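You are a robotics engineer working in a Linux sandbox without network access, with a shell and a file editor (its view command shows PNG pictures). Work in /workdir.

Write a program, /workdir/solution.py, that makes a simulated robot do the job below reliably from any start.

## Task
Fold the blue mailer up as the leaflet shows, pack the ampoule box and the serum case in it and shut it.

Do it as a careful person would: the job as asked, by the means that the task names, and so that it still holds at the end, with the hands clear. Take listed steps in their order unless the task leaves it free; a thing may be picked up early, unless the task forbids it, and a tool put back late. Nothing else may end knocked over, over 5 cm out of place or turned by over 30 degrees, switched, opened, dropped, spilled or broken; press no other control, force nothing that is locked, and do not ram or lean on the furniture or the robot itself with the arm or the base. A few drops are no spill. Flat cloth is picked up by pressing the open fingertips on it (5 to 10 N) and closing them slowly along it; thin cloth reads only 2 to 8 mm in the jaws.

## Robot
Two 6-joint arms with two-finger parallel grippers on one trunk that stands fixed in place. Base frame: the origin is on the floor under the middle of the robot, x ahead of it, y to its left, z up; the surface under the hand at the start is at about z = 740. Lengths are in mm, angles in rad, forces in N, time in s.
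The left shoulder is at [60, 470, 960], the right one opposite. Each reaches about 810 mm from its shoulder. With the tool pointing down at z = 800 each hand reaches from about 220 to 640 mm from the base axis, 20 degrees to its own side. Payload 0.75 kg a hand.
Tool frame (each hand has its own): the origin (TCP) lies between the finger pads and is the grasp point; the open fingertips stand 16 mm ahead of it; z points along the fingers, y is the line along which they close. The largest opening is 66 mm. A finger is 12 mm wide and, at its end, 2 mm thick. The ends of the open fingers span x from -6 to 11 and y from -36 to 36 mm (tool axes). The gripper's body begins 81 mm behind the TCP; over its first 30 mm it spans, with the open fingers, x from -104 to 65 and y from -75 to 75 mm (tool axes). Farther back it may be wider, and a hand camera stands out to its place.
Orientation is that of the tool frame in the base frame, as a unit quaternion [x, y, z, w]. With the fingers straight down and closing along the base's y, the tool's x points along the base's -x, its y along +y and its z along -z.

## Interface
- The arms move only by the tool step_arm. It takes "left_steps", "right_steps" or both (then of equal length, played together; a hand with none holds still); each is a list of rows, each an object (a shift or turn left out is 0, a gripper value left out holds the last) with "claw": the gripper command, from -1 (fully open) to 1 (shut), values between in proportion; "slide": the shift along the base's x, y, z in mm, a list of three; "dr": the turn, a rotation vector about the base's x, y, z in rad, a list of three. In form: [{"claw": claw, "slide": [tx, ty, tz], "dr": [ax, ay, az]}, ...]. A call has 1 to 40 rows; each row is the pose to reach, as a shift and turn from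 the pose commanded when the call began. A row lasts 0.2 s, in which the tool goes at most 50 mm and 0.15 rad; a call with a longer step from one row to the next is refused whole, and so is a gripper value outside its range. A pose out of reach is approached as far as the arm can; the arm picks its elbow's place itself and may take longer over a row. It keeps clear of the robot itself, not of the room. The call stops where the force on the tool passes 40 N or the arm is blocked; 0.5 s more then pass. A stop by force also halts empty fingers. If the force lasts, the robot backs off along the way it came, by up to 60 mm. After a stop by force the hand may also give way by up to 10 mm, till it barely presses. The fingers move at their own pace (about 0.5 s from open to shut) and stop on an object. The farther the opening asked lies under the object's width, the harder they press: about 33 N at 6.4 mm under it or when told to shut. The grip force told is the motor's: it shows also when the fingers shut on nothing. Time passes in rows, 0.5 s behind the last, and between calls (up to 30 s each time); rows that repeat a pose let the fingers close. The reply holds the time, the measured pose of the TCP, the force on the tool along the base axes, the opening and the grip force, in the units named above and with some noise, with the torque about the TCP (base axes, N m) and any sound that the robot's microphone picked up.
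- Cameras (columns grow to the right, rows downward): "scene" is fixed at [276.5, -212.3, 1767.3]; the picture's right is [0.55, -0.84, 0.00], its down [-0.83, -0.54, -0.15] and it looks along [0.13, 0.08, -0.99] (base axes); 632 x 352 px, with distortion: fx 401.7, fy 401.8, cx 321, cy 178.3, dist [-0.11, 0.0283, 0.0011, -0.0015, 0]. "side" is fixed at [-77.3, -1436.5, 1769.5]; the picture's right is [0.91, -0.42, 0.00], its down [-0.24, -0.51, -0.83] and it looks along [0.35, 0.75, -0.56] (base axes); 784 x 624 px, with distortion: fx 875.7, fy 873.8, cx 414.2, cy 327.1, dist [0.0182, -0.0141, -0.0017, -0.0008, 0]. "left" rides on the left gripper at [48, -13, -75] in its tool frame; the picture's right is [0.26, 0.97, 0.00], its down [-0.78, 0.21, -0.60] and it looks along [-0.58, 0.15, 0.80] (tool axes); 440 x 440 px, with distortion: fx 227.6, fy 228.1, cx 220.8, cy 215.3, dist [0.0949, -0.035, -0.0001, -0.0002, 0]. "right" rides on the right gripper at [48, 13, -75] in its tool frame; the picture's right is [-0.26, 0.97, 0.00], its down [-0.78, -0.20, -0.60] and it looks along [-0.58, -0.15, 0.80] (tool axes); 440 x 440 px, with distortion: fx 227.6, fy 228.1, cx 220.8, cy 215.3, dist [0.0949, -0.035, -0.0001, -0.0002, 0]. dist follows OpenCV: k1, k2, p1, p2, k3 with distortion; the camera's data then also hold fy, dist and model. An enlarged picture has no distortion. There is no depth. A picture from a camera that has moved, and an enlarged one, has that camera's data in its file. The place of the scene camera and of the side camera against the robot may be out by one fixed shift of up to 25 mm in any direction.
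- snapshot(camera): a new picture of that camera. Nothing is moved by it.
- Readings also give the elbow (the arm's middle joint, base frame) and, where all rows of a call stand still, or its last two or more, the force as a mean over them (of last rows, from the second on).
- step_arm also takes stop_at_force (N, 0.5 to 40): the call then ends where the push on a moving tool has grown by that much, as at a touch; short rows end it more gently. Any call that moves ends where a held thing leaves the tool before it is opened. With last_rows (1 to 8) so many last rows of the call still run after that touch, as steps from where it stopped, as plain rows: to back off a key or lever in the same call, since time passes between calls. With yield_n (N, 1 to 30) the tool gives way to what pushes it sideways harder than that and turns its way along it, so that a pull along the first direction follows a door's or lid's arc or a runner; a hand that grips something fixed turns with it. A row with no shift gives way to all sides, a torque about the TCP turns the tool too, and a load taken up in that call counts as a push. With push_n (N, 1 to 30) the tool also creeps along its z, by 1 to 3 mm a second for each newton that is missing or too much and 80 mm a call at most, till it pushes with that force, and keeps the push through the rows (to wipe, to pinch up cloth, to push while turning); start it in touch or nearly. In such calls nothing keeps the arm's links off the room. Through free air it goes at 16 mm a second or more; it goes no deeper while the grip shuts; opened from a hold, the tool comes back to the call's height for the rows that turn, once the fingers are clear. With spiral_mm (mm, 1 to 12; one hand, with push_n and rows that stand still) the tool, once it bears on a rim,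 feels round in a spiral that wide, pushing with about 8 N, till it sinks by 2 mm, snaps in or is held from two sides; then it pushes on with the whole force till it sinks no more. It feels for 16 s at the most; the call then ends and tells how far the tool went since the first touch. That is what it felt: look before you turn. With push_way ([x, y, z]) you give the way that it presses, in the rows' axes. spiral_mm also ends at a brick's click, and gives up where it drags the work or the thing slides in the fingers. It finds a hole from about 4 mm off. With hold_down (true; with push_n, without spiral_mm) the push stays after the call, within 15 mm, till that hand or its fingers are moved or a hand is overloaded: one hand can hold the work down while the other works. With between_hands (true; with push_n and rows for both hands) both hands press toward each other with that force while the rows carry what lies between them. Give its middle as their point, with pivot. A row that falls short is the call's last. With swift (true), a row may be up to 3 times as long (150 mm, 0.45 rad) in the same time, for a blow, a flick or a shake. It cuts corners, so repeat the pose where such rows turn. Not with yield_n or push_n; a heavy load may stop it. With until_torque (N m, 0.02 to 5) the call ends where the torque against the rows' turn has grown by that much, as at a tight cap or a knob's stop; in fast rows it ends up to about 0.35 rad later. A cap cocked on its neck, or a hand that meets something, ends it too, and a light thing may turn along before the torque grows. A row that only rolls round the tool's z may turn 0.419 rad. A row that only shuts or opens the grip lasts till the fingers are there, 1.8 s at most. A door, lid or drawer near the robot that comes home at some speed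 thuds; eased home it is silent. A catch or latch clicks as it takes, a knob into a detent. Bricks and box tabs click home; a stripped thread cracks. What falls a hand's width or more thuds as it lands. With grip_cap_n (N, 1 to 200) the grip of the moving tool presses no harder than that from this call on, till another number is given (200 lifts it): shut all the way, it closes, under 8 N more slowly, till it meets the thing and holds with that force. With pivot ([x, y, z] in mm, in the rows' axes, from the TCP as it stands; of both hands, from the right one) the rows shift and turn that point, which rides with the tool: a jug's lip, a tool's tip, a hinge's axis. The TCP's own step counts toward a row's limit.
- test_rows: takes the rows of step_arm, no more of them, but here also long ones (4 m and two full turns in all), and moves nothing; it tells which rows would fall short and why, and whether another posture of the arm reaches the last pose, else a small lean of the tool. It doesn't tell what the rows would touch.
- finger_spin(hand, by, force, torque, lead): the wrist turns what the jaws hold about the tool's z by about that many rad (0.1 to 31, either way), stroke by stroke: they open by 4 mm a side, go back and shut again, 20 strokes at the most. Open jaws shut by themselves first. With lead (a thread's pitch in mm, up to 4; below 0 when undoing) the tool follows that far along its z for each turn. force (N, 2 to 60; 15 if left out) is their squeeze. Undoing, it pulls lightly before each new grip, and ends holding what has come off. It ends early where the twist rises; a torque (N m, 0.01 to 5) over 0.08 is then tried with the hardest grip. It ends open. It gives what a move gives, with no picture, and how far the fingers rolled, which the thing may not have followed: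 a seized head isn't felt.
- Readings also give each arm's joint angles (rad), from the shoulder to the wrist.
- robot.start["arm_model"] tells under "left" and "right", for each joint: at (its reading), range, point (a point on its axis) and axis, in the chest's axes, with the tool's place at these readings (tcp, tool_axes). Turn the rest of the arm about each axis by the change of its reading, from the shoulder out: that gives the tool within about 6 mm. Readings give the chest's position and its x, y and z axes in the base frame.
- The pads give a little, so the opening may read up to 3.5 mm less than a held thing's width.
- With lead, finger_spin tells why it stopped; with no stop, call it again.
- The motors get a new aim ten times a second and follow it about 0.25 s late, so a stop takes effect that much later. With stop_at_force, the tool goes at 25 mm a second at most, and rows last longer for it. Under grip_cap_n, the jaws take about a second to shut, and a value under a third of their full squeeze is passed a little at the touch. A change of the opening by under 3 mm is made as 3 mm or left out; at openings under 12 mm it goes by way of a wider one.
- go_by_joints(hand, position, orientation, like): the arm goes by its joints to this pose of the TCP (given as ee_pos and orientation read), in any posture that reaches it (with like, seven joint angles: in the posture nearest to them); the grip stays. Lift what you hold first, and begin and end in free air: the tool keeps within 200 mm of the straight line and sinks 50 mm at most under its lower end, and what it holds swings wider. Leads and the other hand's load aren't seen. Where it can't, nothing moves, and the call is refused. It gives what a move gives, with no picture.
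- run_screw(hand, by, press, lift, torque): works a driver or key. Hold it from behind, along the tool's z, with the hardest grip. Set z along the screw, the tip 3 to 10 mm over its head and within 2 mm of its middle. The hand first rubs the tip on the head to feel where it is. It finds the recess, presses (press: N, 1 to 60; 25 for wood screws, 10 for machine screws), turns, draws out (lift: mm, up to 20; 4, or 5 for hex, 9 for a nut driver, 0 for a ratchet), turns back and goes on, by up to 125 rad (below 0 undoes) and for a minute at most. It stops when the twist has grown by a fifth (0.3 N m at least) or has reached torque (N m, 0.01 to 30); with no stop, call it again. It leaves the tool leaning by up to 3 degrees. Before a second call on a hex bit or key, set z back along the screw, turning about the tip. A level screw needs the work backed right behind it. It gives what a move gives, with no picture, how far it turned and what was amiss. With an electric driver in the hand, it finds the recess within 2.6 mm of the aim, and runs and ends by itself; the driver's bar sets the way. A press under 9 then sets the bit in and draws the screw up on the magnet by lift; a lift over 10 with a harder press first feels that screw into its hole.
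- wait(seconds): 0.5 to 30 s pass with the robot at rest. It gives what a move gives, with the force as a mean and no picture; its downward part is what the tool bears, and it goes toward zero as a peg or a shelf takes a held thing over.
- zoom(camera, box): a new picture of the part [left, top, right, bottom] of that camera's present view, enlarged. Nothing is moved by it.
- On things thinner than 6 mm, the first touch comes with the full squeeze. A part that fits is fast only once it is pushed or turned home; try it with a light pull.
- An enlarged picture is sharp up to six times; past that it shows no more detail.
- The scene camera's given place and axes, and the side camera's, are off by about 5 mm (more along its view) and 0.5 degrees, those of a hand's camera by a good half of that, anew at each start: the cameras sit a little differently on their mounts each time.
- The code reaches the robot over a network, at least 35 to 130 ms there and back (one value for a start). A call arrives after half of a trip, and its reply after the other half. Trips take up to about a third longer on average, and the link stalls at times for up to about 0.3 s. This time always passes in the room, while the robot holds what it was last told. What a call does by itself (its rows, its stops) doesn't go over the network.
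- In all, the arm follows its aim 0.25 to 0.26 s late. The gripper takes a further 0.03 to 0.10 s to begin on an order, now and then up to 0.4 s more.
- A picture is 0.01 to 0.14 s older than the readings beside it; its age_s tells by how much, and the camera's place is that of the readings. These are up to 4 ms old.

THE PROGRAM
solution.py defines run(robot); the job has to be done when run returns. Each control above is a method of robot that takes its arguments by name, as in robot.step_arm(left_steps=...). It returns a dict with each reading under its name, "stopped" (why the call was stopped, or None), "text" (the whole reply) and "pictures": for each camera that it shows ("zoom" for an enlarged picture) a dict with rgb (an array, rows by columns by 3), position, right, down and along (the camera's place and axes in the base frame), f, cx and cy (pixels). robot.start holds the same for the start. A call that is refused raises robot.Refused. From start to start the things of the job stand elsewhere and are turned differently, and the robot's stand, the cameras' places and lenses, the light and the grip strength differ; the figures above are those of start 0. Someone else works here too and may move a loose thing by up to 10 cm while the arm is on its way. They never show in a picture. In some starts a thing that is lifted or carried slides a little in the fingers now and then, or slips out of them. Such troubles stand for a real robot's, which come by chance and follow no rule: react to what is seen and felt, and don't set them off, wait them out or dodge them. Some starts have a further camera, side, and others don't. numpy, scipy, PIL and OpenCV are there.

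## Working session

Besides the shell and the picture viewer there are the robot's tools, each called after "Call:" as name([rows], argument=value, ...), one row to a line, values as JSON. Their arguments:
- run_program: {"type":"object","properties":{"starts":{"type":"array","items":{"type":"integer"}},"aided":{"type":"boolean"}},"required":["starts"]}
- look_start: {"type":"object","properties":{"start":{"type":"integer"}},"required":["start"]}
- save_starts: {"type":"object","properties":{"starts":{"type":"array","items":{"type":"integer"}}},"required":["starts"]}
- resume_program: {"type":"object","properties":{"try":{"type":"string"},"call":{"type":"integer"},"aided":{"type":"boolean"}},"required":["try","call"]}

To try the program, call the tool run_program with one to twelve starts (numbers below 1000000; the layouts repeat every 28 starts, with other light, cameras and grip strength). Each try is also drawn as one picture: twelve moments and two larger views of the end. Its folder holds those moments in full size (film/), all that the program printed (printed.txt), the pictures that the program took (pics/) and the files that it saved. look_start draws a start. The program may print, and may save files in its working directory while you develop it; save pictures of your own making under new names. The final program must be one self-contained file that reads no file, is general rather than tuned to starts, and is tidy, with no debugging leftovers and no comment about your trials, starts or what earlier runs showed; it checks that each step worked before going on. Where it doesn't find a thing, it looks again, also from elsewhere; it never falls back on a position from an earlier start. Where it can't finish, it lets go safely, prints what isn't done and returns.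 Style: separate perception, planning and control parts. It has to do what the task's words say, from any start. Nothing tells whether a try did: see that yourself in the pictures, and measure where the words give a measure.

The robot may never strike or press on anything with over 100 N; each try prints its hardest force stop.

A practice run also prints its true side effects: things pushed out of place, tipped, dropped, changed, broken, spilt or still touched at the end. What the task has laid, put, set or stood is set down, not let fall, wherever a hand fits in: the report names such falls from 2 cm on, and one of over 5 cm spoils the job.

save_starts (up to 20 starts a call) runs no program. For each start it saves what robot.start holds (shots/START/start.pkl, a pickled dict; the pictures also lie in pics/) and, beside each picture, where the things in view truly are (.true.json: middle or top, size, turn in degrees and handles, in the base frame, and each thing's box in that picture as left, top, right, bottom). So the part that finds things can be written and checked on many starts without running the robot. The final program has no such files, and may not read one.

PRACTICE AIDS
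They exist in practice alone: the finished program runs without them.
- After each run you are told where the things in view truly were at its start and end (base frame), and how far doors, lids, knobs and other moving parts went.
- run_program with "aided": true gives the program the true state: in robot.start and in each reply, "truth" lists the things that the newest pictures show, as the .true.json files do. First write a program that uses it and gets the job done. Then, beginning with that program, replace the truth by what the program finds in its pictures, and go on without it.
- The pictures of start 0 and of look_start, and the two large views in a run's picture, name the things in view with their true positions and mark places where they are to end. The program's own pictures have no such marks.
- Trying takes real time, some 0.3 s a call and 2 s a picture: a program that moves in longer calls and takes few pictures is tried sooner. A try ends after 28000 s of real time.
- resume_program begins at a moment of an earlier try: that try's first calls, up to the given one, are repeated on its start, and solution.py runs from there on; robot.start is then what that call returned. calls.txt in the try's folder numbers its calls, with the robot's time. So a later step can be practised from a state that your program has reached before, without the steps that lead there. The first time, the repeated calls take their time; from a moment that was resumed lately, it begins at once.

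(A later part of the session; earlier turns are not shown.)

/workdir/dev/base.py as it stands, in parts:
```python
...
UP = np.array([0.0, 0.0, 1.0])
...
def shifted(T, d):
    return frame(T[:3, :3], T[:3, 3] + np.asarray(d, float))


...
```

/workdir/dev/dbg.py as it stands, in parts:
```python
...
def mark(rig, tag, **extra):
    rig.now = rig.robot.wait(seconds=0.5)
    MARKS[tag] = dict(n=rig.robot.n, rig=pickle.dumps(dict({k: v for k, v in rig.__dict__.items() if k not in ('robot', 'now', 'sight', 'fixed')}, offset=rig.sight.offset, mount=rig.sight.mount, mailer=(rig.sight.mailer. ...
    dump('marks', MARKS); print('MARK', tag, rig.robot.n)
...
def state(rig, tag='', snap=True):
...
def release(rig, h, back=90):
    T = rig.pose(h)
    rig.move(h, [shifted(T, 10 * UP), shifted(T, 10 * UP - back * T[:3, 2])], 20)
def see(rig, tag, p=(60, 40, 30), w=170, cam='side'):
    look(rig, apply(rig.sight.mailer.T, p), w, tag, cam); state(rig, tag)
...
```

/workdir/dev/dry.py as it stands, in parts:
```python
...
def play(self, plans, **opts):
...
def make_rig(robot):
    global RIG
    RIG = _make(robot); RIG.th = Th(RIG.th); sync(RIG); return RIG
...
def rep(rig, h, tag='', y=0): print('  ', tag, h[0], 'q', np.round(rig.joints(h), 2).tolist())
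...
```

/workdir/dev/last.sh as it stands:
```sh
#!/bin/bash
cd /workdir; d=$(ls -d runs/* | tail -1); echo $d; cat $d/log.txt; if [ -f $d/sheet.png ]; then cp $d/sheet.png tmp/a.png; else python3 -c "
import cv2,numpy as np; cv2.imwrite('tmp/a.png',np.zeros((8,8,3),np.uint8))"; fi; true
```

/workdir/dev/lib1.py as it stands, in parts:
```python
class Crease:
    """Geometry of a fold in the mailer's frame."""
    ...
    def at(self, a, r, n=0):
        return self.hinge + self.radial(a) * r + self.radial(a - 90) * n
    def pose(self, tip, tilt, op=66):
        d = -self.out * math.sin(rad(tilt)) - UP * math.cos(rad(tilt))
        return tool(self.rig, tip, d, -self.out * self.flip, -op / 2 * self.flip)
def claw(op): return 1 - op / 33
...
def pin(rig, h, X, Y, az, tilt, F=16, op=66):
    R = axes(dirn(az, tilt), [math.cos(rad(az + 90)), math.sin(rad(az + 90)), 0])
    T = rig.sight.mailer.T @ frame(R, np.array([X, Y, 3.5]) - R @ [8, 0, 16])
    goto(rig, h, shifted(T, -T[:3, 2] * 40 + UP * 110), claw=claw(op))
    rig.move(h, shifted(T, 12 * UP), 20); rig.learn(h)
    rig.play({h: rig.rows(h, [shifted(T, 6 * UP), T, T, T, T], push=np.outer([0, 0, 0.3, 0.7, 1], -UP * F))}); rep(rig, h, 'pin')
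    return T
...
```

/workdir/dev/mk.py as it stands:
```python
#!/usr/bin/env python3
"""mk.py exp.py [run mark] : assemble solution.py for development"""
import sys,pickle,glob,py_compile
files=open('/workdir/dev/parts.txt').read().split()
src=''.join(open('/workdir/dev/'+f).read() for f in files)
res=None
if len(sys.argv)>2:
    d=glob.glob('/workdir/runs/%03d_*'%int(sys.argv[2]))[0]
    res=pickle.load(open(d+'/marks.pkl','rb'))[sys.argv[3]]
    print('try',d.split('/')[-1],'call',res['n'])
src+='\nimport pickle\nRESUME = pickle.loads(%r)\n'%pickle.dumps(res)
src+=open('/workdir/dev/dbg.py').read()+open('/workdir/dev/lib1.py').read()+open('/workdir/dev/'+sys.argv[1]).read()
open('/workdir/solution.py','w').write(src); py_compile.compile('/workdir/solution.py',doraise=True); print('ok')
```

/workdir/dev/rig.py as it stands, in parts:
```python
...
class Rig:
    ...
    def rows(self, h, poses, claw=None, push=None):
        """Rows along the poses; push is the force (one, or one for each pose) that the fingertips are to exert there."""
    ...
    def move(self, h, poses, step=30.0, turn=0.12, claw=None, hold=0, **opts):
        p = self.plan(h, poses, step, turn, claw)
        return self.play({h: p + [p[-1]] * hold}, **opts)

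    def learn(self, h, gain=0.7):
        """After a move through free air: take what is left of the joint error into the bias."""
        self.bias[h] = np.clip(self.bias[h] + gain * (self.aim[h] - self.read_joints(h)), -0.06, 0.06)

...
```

Call:
resume_program(try="018_start1", call=57, aided=true)

```text
start 1: the program ran to its end; ended at 150 s after 46 calls; force stops 0; side effects: trial box is still touched; picture: runs/029_start1/film.png
truly, at the start (base frame, mm): blue mailer middle [380.0, -159.0, 741.0], turned -94.0 degrees; ampoule box middle [359.0, 198.0, 749.0], turned 43.0 degrees; blue mailer inside top [384.0, -160.0, 743.0], turned -94.0 degrees; serum case middle [412.0, -496.0, 749.0], turned 93.0 degrees; blue mailer left inner wall middle [392.0, 31.0, 741.0], turned to 0.0 degrees (shut 90.0, open 0.0); blue mailer left wall top middle [390.0, -2.0, 741.0], turned to 0.0 degrees (shut 90.0, open 0.0); blue mailer left outer wall middle [388.0, -36.0, 741.0], turned to -0.0 degrees (shut 90.0, open 0.0); blue mailer left front ear middle [299.0, -38.0, 741.0], turned to -0.0 degrees (shut 90.0, open 0.0); blue mailer right inner wall middle [367.0, -350.0, 741.0], turned to 0.0 degrees (shut 90.0, open 0.0); blue mailer right wall top middle [369.0, -317.0, 741.0], turned to 0.0 degrees (shut 90.0, open 0.0); blue mailer left back ear middle [475.0, -49.0, 741.0], turned to 0.0 degrees (shut 90.0, open 0.0); blue mailer right outer wall middle [372.0, -283.0, 741.0], turned to -0.0 degrees (shut 90.0, open 0.0); blue mailer right back ear middle [460.0, -281.0, 741.0], turned to 0.0 degrees (shut 90.0, open 0.0); blue mailer right front ear middle [284.0, -269.0, 741.0], turned to -0.0 degrees (shut 90.0, open 0.0);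 blue mailer front wall middle [291.0, -154.0, 741.0], turned to 0.0 degrees (shut 90.0, open 0.0); blue mailer back wall middle [469.0, -165.0, 741.0], turned to -0.0 degrees (shut 90.0, open 0.0)
truly, at the end (base frame, mm): blue mailer middle [368.0, -84.0, 741.0], turned -90.0 degrees; ampoule box middle [359.0, 198.0, 749.0], turned 43.0 degrees; blue mailer inside top [372.0, -84.0, 743.0], turned -90.0 degrees; serum case middle [412.0, -496.0, 749.0], turned 93.0 degrees; blue mailer front wall middle [279.0, -84.0, 746.0], turned to 7.9 degrees (shut 90.0, open 0.0); blue mailer back wall middle [458.0, -84.0, 741.0], turned to 0.0 degrees (shut 90.0, open 0.0); blue mailer right front ear middle [280.0, -200.0, 746.0], turned to 0.1 degrees (shut 90.0, open 0.0); blue mailer left outer wall middle [368.0, 40.0, 742.0], turned to 0.2 degrees (shut 90.0, open 0.0); blue mailer left back ear middle [456.0, 32.0, 742.0], turned to 0.0 degrees (shut 90.0, open 0.0); blue mailer right outer wall middle [368.0, -208.0, 742.0], turned to 0.1 degrees (shut 90.0, open 0.0); blue mailer right back ear middle [456.0, -200.0, 742.0], turned to 0.1 degrees (shut 90.0, open 0.0); blue mailer left wall top middle [368.0, 74.0, 742.0], turned to 0.5 degrees (shut 90.0, open 0.0); blue mailer left front ear middle [280.0, 33.0, 746.0], turned to 0.0 degrees (shut 90.0, open 0.0); blue mailer lid middle [545.0, -84.0, 742.0], turned to -0.0 degrees (shut 90.0, open 0.0); blue mailer right wall top middle [368.0, -241.0, 742.0], turned to 0.6 degrees (shut 90.0, open 0.0); blue mailer left inner wall middle [368.0, 108.0, 742.0], turned to -0.0 degrees (shut 90.0, open 0.0)
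truly, parts that move: blue mailer left inner wall turns from 90 (shut) to 0 (open) degrees: 0 at the start, 0 to 0 on the way, -0 at the end; blue mailer left wall top turns from 90 (shut) to 0 (open) degrees: 0 at the start, 0 to 0.6 on the way, 0.5 at the end; blue mailer left outer wall turns from 90 (shut) to 0 (open) degrees: -0 at the start, -0 to 0.2 on the way, 0.2 at the end; blue mailer left front ear turns from 90 (shut) to 0 (open) degrees: -0 at the start, -0 to -0 on the way, 0 at the end; blue mailer right inner wall turns from 90 (shut) to 0 (open) degrees: 0 at the start, 0 to 0 on the way, -0 at the end; blue mailer right wall top turns from 90 (shut) to 0 (open) degrees: 0 at the start, 0 to 0.7 on the way, 0.6 at the end; blue mailer left back ear turns from 90 (shut) to 0 (open) degrees: 0 at the start, 0 to 0 on the way, 0 at the end; blue mailer right outer wall turns from 90 (shut) to 0 (open) degrees: -0 at the start, -0 to 0.1 on the way, 0.1 at the end
```

```bash
/workdir/dev/last.sh
```

```text
runs/029_start1
   track [365.8 -81.5] yaw -90.3 [746. 721.] {}
  pin l tip [ 3.2 21.6  6.3] aim [ -9.8  12.4 -24.9] F [ 3.6  2.8 20.2] q 1.01 0.62 -1.57 op 65.8  
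down tip [  28.2 -124.3    2.3] op 66.0 grip 0.4 FW 0.1 edge z 0.1 [308.0, -84.0, 741.0] FR [ 3.5 -3.6 12.5] 
cap tip [  28.5 -118.9    2. ] op 54.5 grip 2.1 FW 0.1 edge z 0.1 [308.0, -84.0, 741.0] FR [ 5.9 -7.4 10.3] 
3.5 tip [  28.3 -116.     4.8] op 47.8 grip 3.7 FW 2.5 edge z 2.7 [308.0, -84.0, 741.0] FR [-2.3 -5.2 -7.1] 
rest tip [  30.9 -132.6    5.7] op 66.0 grip 0.0 FW 1.1 edge z 1.2 [308.0, -84.0, 741.0] FR [-7.9  4.  -4.7] 
down tip [  29.4 -124.2    2.5] op 66.0 grip 0.3 FW 1.1 edge z 1.2 [308.0, -84.0, 741.0] FR [ 1.1 -2.5 15.8] 
cap tip [  29.7 -118.1    1.8] op 54.2 grip 1.3 FW 1.1 edge z 1.2 [308.0, -84.0, 741.0] FR [ 5.2 -7.1  9.5] 
6 tip [  30.7 -115.9    6.5] op 46.8 grip 4.0 FW 5.5 edge z 5.9 [309.0, -84.0, 741.0] FR [-0.7 -5.6 -7.2] 
10 tip [  30.  -114.9   11.7] op 46.8 grip 3.6 FW 10.0 edge z 10.8 [309.0, -84.0, 741.0] FR [-2.5 -4.7 -7.9] 
14 tip [  30.2 -114.2   15. ] op 45.0 grip 2.5 FW 13.7 edge z 14.7 [309.0, -84.0, 741.0] FR [ 0.2 -7.4 -9.5] 
28 tip [  30.5 -109.    30.1] op 43.5 grip 3.8 FW 28.3 edge z 29.4 [309.0, -84.0, 741.0] FR [ 1.2 -8.3 -7.8] 
rest tip [  32.1 -124.9   34.8] op 66.0 grip 0.0 FW 7.9 edge z 8.5 [309.0, -84.0, 741.0] FR [-7.5  3.8 -4.6] 
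MARK front 103
```

```bash
cd /workdir/dev
cat > e20.py <<'EOF'
def main(robot):
    rig = make_rig(robot); S = rig.sight
    h = 'right'
    c = Crease(rig, [75, -58, 1.5], [0, -1, 0], 1); r = 62
    rig.move(h, [c.pose([75, -130, 30], 9), c.pose([75, -128, 10], 9)], 15, grip_cap_n=200); rig.learn(h)
    rig.move(h, c.pose([75, -124, 1], 9), 5)
    A = np.arange(8, 60, 5)
    rig.play({h: rig.rows(h, [c.pose(c.at(a, r) - UP * 8, 9) for a in A], push=[-c.MR @ c.out * np.interp(a, [35, 60], [3, 1]) for a in A])}); state(rig, '58')
    rig.move(h, [c.pose(c.at(a, 46, 2.5), 9) for a in (75, 90, 105)], 8); see(rig, '105', (40, -40, 30))
    release(rig, 'left'); state(rig, 'free')
    A = np.arange(110, 161, 5); O = np.interp(A, [105, 130], [60, 22])
    rig.play({h: rig.rows(h, [c.pose(c.at(a, 46, 2.5), 9, o) for a, o in zip(A, O)], claw=[claw(o) for o in O])}); rep(rig, h, 'over', -11); see(rig, '160', (40, -40, 30))
    P = lambda a: c.pose(c.at(a, 46, 2.5), 9, 22)
    for wait in (0, 5, 20):
        if wait:
            rig.move(h, [P(a) for a in range(80, 161, 10)], 15); rig.now = robot.wait(seconds=wait); state(rig, 'held')
        rig.move(h, [P(a) for a in range(150, 69, -10)], 15); state(rig, 'rest %d' % wait)
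    robot.wait(seconds=30); state(rig, 'later')
    rig.move(h, shifted(P(70), UP * 70))
    mark(rig, 'front')
    H = pin(rig, 'left', -45, 22, -5, 45, F=15)
    P = lambda a, r=50: c.pose(c.at(a, r, -4), 0, 0)
    rig.move(h, P(115, 100), claw=1, hold=2)
    for a in (70, 50, 25, 0):
        rig.move(h, [P(115)] + [P(b) for b in np.arange(110, a - 1, -5)], 10); state(rig, 'back %d' % a)
        rig.move(h, [P(b) for b in np.arange(a, 116, 10)], 10); state(rig, 'rest')
EOF
python3 mk.py e20.py 29 front;  python3 dry.py | grep '!!'
```

```text
try 029_start1 call 103
ok
   !! ['right'] line [830, 583] ['stand 4.24']
   !! ['right'] line [831, 583] ['stand -0.27']
   !! ['right'] line [833] ['stand 4.33']
   !! ['right'] line [834, 583] ['hands 22.81']
   !! ['left'] line [835, 746, 583] ['body z 8.23', 'hands 16.29']
   !! ['right'] line [850, 583] ['stand 7.50']
   !! ['right'] line [851, 583] ['stand 7.50']
```

Call:
resume_program(try="029_start1", call=103, aided=true)

```text
start 1: the program ran to its end; ended at 272 s after 86 calls; force stops 0; side effects: trial box is still touched; trial box front is still touched; picture: runs/030_start1/film.png
truly, at the start (base frame, mm): blue mailer middle [380.0, -159.0, 741.0], turned -94.0 degrees; ampoule box middle [359.0, 198.0, 749.0], turned 43.0 degrees; blue mailer inside top [384.0, -160.0, 743.0], turned -94.0 degrees; serum case middle [412.0, -496.0, 749.0], turned 93.0 degrees; blue mailer left inner wall middle [392.0, 31.0, 741.0], turned to 0.0 degrees (shut 90.0, open 0.0); blue mailer left wall top middle [390.0, -2.0, 741.0], turned to 0.0 degrees (shut 90.0, open 0.0); blue mailer left outer wall middle [388.0, -36.0, 741.0], turned to -0.0 degrees (shut 90.0, open 0.0); blue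 mailer left front ear middle [299.0, -38.0, 741.0], turned to -0.0 degrees (shut 90.0, open 0.0); blue mailer right inner wall middle [367.0, -350.0, 741.0], turned to 0.0 degrees (shut 90.0, open 0.0); blue mailer right wall top middle [369.0, -317.0, 741.0], turned to 0.0 degrees (shut 90.0, open 0.0); blue mailer left back ear middle [475.0, -49.0, 741.0], turned to 0.0 degrees (shut 90.0, open 0.0); blue mailer right outer wall middle [372.0, -283.0, 741.0], turned to -0.0 degrees (shut 90.0, open 0.0); blue mailer right back ear middle [460.0, -281.0, 741.0], turned to 0.0 degrees (shut 90.0, open 0.0); blue mailer right front ear middle [284.0, -269.0, 741.0], turned to -0.0 degrees (shut 90.0, open 0.0); blue mailer front wall middle [291.0, -154.0, 741.0], turned to 0.0 degrees (shut 90.0, open 0.0); blue mailer back wall middle [469.0, -165.0, 741.0], turned to -0.0 degrees (shut 90.0, open 0.0)
truly, at the end (base frame, mm): blue mailer middle [422.0, -76.0, 741.0], turned -77.0 degrees; ampoule box middle [359.0, 198.0, 749.0], turned 43.0 degrees; blue mailer inside top [426.0, -75.0, 743.0], turned -77.0 degrees; serum case middle [412.0, -496.0, 749.0], turned 93.0 degrees; blue mailer right front ear middle [368.0, -207.0, 759.0], turned to 0.1 degrees (shut 90.0, open 0.0); blue mailer front wall middle [341.0, -94.0, 759.0], turned to 35.9 degrees (shut 90.0, open 0.0); blue mailer left outer wall middle [395.0, 45.0, 742.0], turned to 0.1 degrees (shut 90.0, open 0.0); blue mailer left front ear middle [316.0, 19.0, 759.0], turned to -0.0 degrees (shut 90.0, open 0.0); blue mailer left wall top middle [387.0, 78.0, 742.0], turned to 0.5 degrees (shut 90.0, open 0.0); blue mailer back wall middle [510.0, -56.0, 742.0], turned to -0.0 degrees (shut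 90.0, open 0.0); blue mailer left back ear middle [483.0, 57.0, 742.0], turned to 0.1 degrees (shut 90.0, open 0.0); blue mailer right outer wall middle [450.0, -197.0, 742.0], turned to 0.0 degrees (shut 90.0, open 0.0); blue mailer left inner wall middle [380.0, 111.0, 742.0], turned to -0.0 degrees (shut 90.0, open 0.0); blue mailer right wall top middle [457.0, -230.0, 742.0], turned to 0.5 degrees (shut 90.0, open 0.0); blue mailer right inner wall middle [465.0, -262.0, 742.0], turned to -0.0 degrees (shut 90.0, open 0.0); blue mailer right back ear middle [534.0, -169.0, 742.0], turned to 0.1 degrees (shut 90.0, open 0.0)
truly, parts that move: blue mailer left inner wall turns from 90 (shut) to 0 (open) degrees: 0 at the start, 0 to 0 on the way, -0 at the end; blue mailer left wall top turns from 90 (shut) to 0 (open) degrees: 0 at the start, 0 to 0.6 on the way, 0.5 at the end; blue mailer left outer wall turns from 90 (shut) to 0 (open) degrees: -0 at the start, -0 to 0.2 on the way, 0.1 at the end; blue mailer left front ear turns from 90 (shut) to 0 (open) degrees: -0 at the start, -0 to -0 on the way, -0 at the end; blue mailer right inner wall turns from 90 (shut) to 0 (open) degrees: 0 at the start, 0 to 0 on the way, -0 at the end; blue mailer right wall top turns from 90 (shut) to 0 (open) degrees: 0 at the start, 0 to 0.7 on the way, 0.5 at the end; blue mailer left back ear turns from 90 (shut) to 0 (open) degrees: 0 at the start, 0 to 0.2 on the way, 0.1 at the end; blue mailer right outer wall turns from 90 (shut) to 0 (open) degrees: -0 at the start, -0.1 to 0.1 on the way, 0 at the end
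```

```bash
/workdir/dev/last.sh
```

```text
runs/030_start1
[58] t=156 ([368.0, -84.0, 741.0], -90.0, 0) FW=46
[105] t=158 ([368.0, -83.0, 741.0], -90.0, 0) FW=95
[free] t=161 ([402.0, -78.0, 742.0], -82.0, 1) FW=51
  over r tip [ 73.4 -16.   20.2] aim [ 75.  -15.6  19.6] F [ 5.8 -7.1  6.3] q -0.19 0.67 2.58 op 22.8  
[160] t=164 ([436.0, -70.0, 742.0], -78.0, 0) FW=38
[rest 0] t=167 ([434.0, -72.0, 742.0], -78.0, 0) FW=39
[held] t=175 ([438.0, -70.0, 742.0], -78.0, 0) FW=38
[rest 5] t=178 ([435.0, -72.0, 742.0], -79.0, 0) FW=38
[held] t=201 ([440.0, -70.0, 742.0], -79.0, 0) FW=37
[rest 20] t=204 ([436.0, -73.0, 742.0], -79.0, 0) FW=38
[later] t=204 ([436.0, -73.0, 742.0], -79.0, 0) FW=38
MARK front 153
  pin l tip [-41.7  21.8   7.1] aim [-53.7  12.8 -21.1] F [ 4.   3.2 17.4] q 1.15 0.61 -1.78 op 65.5  
[back 70] t=248 ([423.0, -76.0, 741.0], -77.0, 0) FW=36
[rest] t=249 ([423.0, -76.0, 741.0], -77.0, 0) FW=36
[back 50] t=253 ([423.0, -76.0, 741.0], -77.0, 0) FW=36
[rest] t=256 ([423.0, -76.0, 741.0], -77.0, 0) FW=36
[back 25] t=260 ([422.0, -76.0, 741.0], -77.0, 0) FW=36
[rest] t=263 ([422.0, -76.0, 741.0], -77.0, 0) FW=36
[back 0] t=269 ([422.0, -76.0, 741.0], -77.0, 0) FW=36
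[rest] t=272 ([422.0, -76.0, 741.0], -77.0, 0) FW=36
```

```bash
cd /workdir/dev; cat > e20.py <<'EOF'
def main(robot):
    rig = make_rig(robot); S = rig.sight
    h = 'right'
    c = Crease(rig, [85, -58, 1.5], [0, -1, 0], 1); r = 62
    rig.move(h, [c.pose([80, -130, 30], 9), c.pose([80, -128, 10], 9)], 15, grip_cap_n=200); rig.learn(h)
    rig.move(h, c.pose([80, -124, 1], 9), 5)
    c = Crease(rig, [80, -58, 1.5], [0, -1, 0], 1)
    A = np.arange(8, 60, 5)
    rig.play({h: rig.rows(h, [c.pose(c.at(a, r) - UP * 8, 9) for a in A], push=[-c.MR @ c.out * np.interp(a, [35, 60], [3, 1]) for a in A])}); state(rig, '58'); rep(rig, h, '58', -33); print(c.at(58, r) - UP * 8)
    rig.move(h, [c.pose(c.at(a, 46, 2.5), 9) for a in (75, 90, 105)], 8); see(rig, '105', (40, -40, 30)); rep(rig, h, '105', -33)
    A = np.arange(110, 131, 5); O = np.interp(A, [105, 130], [60, 30])
    rig.play({h: rig.rows(h, [c.pose(c.at(a, 46, 2.5), 9, o) for a, o in zip(A, O)], claw=[claw(o) for o in O])}); rep(rig, h, 'over', -15); see(rig, '130', (40, -40, 30))
    P = lambda a: c.pose(c.at(a, 46, 2.5), 9, 30)
    for wait in (0, 4, 10, 30, 30):
        if wait:
            rig.move(h, [P(a) for a in range(60, 131, 10)], 15); rig.now = robot.wait(seconds=wait); state(rig, 'held')
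        rig.move(h, [P(a) for a in range(120, 49, -10)] + [c.pose([80, -110, 35], 9, 30)], 15); state(rig, 'rest %d' % wait)
    robot.wait(seconds=30); state(rig, 'later')
    rig.move(h, c.pose([80, -110, 110], 9, 30))
    mark(rig, 'front')
    P = lambda a, r=50: c.pose(c.at(a, r, -4), 0, 0)
    rig.move(h, P(105, 100), claw=1, hold=2)
    for a in (60, 40, 20, 3):
        rig.move(h, [P(105)] + [P(b) for b in np.arange(100, a - 1, -5)], 10); state(rig, 'back %d' % a)
        rig.move(h, [P(b) for b in np.arange(a, 106, 10)], 10); state(rig, 'rest')
EOF
python3 mk.py e20.py 29 front;  python3 dry.py | grep '!!' | sort | uniq
```

```text
try 029_start1 call 103
ok
   !! ['right'] line [830, 583] ['stand 4.24']
   !! ['right'] line [831, 583] ['stand -0.30']
   !! ['right'] line [834] ['stand 4.31']
   !! ['right'] line [835, 583] ['hands 26.77']
   !! ['right'] line [837] ['hands 19.05']
   !! ['right'] line [841, 583] ['hands 19.05']
   !! ['right'] line [842, 583] ['hands 22.54']
   !! ['right'] line [849, 583] ['hands 23.99', 'stand 11.84']
   !! ['right'] line [849, 583] ['hands 23.99']
   !! ['right'] line [850, 583] ['hands 24.86', 'stand 10.11']
   !! ['right'] line [850, 583] ['hands 26.26']
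```

Call:
resume_program(try="029_start1", call=103, aided=true)

```text
start 1: the program ran to its end; ended at 324 s after 97 calls; force stops 0; side effects: trial box is still touched; picture: runs/031_start1/film.png
truly, at the start (base frame, mm): blue mailer middle [380.0, -159.0, 741.0], turned -94.0 degrees; ampoule box middle [359.0, 198.0, 749.0], turned 43.0 degrees; blue mailer inside top [384.0, -160.0, 743.0], turned -94.0 degrees; serum case middle [412.0, -496.0, 749.0], turned 93.0 degrees; blue mailer left inner wall middle [392.0, 31.0, 741.0], turned to 0.0 degrees (shut 90.0, open 0.0); blue mailer left wall top middle [390.0, -2.0, 741.0], turned to 0.0 degrees (shut 90.0, open 0.0); blue mailer left outer wall middle [388.0, -36.0, 741.0], turned to -0.0 degrees (shut 90.0, open 0.0); blue mailer left front ear middle [299.0, -38.0, 741.0], turned to -0.0 degrees (shut 90.0, open 0.0); blue mailer right inner wall middle [367.0, -350.0, 741.0], turned to 0.0 degrees (shut 90.0, open 0.0); blue mailer right wall top middle [369.0, -317.0, 741.0], turned to 0.0 degrees (shut 90.0, open 0.0); blue mailer left back ear middle [475.0, -49.0, 741.0], turned to 0.0 degrees (shut 90.0, open 0.0); blue mailer right outer wall middle [372.0, -283.0, 741.0], turned to -0.0 degrees (shut 90.0, open 0.0); blue mailer right back ear middle [460.0, -281.0, 741.0], turned to 0.0 degrees (shut 90.0, open 0.0); blue mailer right front ear middle [284.0, -269.0, 741.0], turned to -0.0 degrees (shut 90.0, open 0.0); blue mailer front wall middle [291.0, -154.0, 741.0], turned to 0.0 degrees (shut 90.0, open 0.0); blue mailer back wall middle [469.0, -165.0, 741.0], turned to -0.0 degrees (shut 90.0, open 0.0)
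truly, at the end (base frame, mm): blue mailer middle [371.0, -81.0, 741.0], turned -88.0 degrees; ampoule box middle [359.0, 198.0, 749.0], turned 43.0 degrees; blue mailer inside top [375.0, -81.0, 743.0], turned -88.0 degrees; serum case middle [412.0, -496.0, 749.0], turned 93.0 degrees; blue mailer right front ear middle [290.0, -200.0, 754.0], turned to 0.1 degrees (shut 90.0, open 0.0); blue mailer back wall middle [461.0, -78.0, 741.0], turned to 0.0 degrees (shut 90.0, open 0.0); blue mailer right outer wall middle [375.0, -205.0, 742.0], turned to 0.1 degrees (shut 90.0, open 0.0); blue mailer front wall middle [285.0, -84.0, 755.0], turned to 26.1 degrees (shut 90.0, open 0.0); blue mailer right wall top middle [376.0, -239.0, 742.0], turned to 0.5 degrees (shut 90.0, open 0.0); blue mailer left outer wall middle [368.0, 43.0, 742.0], turned to 0.3 degrees (shut 90.0, open 0.0); blue mailer left back ear middle [456.0, 38.0, 742.0], turned to 0.0 degrees (shut 90.0, open 0.0); blue mailer right inner wall middle [377.0, -272.0, 742.0], turned to -0.0 degrees (shut 90.0, open 0.0); blue mailer right back ear middle [463.0, -195.0, 742.0], turned to 0.1 degrees (shut 90.0, open 0.0); blue mailer left front ear middle [283.0, 33.0, 754.0], turned to -0.0 degrees (shut 90.0, open 0.0); blue mailer left wall top middle [367.0, 77.0, 742.0], turned to 0.4 degrees (shut 90.0, open 0.0); blue mailer lid middle [549.0, -76.0, 742.0], turned to -0.0 degrees (shut 90.0, open 0.0)
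truly, parts that move: blue mailer left inner wall turns from 90 (shut) to 0 (open) degrees: 0 at the start, 0 to 0 on the way, -0 at the end; blue mailer left wall top turns from 90 (shut) to 0 (open) degrees: 0 at the start, 0 to 0.5 on the way, 0.4 at the end; blue mailer left outer wall turns from 90 (shut) to 0 (open) degrees: -0 at the start, -0 to 0.5 on the way, 0.3 at the end; blue mailer left front ear turns from 90 (shut) to 0 (open) degrees: -0 at the start, -0 to -0 on the way, -0 at the end; blue mailer right inner wall turns from 90 (shut) to 0 (open) degrees: 0 at the start, 0 to 0 on the way, -0 at the end; blue mailer right wall top turns from 90 (shut) to 0 (open) degrees: 0 at the start, 0 to 0.6 on the way, 0.5 at the end; blue mailer left back ear turns from 90 (shut) to 0 (open) degrees: 0 at the start, 0 to 0 on the way, 0 at the end; blue mailer right outer wall turns from 90 (shut) to 0 (open) degrees: -0 at the start, -0 to 0.1 on the way, 0.1 at the end
```

```bash
/workdir/dev/last.sh
```

```text
runs/031_start1
[58] t=156 ([368.0, -84.0, 741.0], -90.0, 0) FW=46
  58 r tip [ 80.7 -98.1  44.1] aim [ 80.2 -89.2  46.4] F [ 3.  -8.1 -4.2] q -0.21 0.69 2.69 op 66.0  
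[ 80.  -90.9  46.1]
[105] t=158 ([368.0, -83.0, 741.0], -90.0, 0) FW=94
  105 r tip [ 78.  -53.7  46.2] aim [ 80.  -48.5  46.6] F [  6.9 -10.3   1.4] q -0.18 0.73 2.58 op 66.0  
  over r tip [ 76.6 -35.4  42.6] aim [ 80.  -30.3  38.3] F [  4.9 -11.8  15.4] q -0.19 0.70 2.59 op 32.0  
[130] t=160 ([370.0, -83.0, 741.0], -89.0, 0) FW=112
[rest 0] t=163 ([370.0, -83.0, 741.0], -89.0, 0) FW=51
[held] t=171 ([370.0, -83.0, 741.0], -89.0, 0) FW=112
[rest 4] t=174 ([370.0, -83.0, 741.0], -89.0, 0) FW=51
[held] t=187 ([370.0, -82.0, 741.0], -89.0, 0) FW=112
[rest 10] t=190 ([370.0, -82.0, 741.0], -89.0, 0) FW=51
[held] t=223 ([371.0, -81.0, 741.0], -88.0, 0) FW=113
[rest 30] t=226 ([371.0, -81.0, 741.0], -88.0, 0) FW=49
[held] t=259 ([372.0, -81.0, 741.0], -88.0, 0) FW=113
[rest 30] t=262 ([372.0, -81.0, 741.0], -88.0, 0) FW=47
[later] t=262 ([372.0, -81.0, 741.0], -88.0, 0) FW=48
MARK front 167
[back 60] t=301 ([372.0, -81.0, 741.0], -88.0, 0) FW=52
[rest] t=303 ([372.0, -81.0, 741.0], -88.0, 0) FW=53
[back 40] t=306 ([372.0, -81.0, 741.0], -88.0, 0) FW=35
[rest] t=309 ([372.0, -81.0, 741.0], -88.0, 0) FW=52
[back 20] t=313 ([372.0, -81.0, 741.0], -88.0, 0) FW=18
[rest] t=316 ([372.0, -81.0, 741.0], -88.0, 0) FW=39
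[back 3] t=321 ([372.0, -81.0, 741.0], -88.0, 0) FW=6
[rest] t=324 ([371.0, -81.0, 741.0], -88.0, 0) FW=26
```

```bash
cd /workdir; ls; ls dev; wc -l dev/*.py
```

```text
__pycache__
dev
pics
runs
shots
solution.py
start0
tmp
base.py
dbg.py
dry.py
e1.py
e10.py
e11.py
e12.py
e13.py
e14.py
e15.py
e16.py
e17.py
e18.py
e19.py
e2.py
e20.py
e3.py
e4.py
e5.py
e6.py
e7.py
e8.py
e9.py
last.sh
lib1.py
mk.py
mk.sh
model.py
off.py
parts.txt
plan.py
rig.py
see.py
t1.py
t2.py
t3.py
t4.py
  145 dev/base.py
  152 dev/dbg.py
   37 dev/dry.py
   24 dev/e1.py
   20 dev/e10.py
   24 dev/e11.py
   17 dev/e12.py
   20 dev/e13.py
   18 dev/e14.py
    8 dev/e15.py
   17 dev/e16.py
   18 dev/e17.py
   20 dev/e18.py
   22 dev/e19.py
   31 dev/e2.py
   25 dev/e20.py
   27 dev/e3.py
   24 dev/e4.py
   27 dev/e5.py
   41 dev/e6.py
   12 dev/e7.py
   37 dev/e8.py
   37 dev/e9.py
   57 dev/lib1.py
   13 dev/mk.py
  100 dev/model.py
   22 dev/off.py
   56 dev/plan.py
  129 dev/rig.py
  183 dev/see.py
   11 dev/t1.py
   12 dev/t2.py
   37 dev/t3.py
   17 dev/t4.py
 1440 total
```

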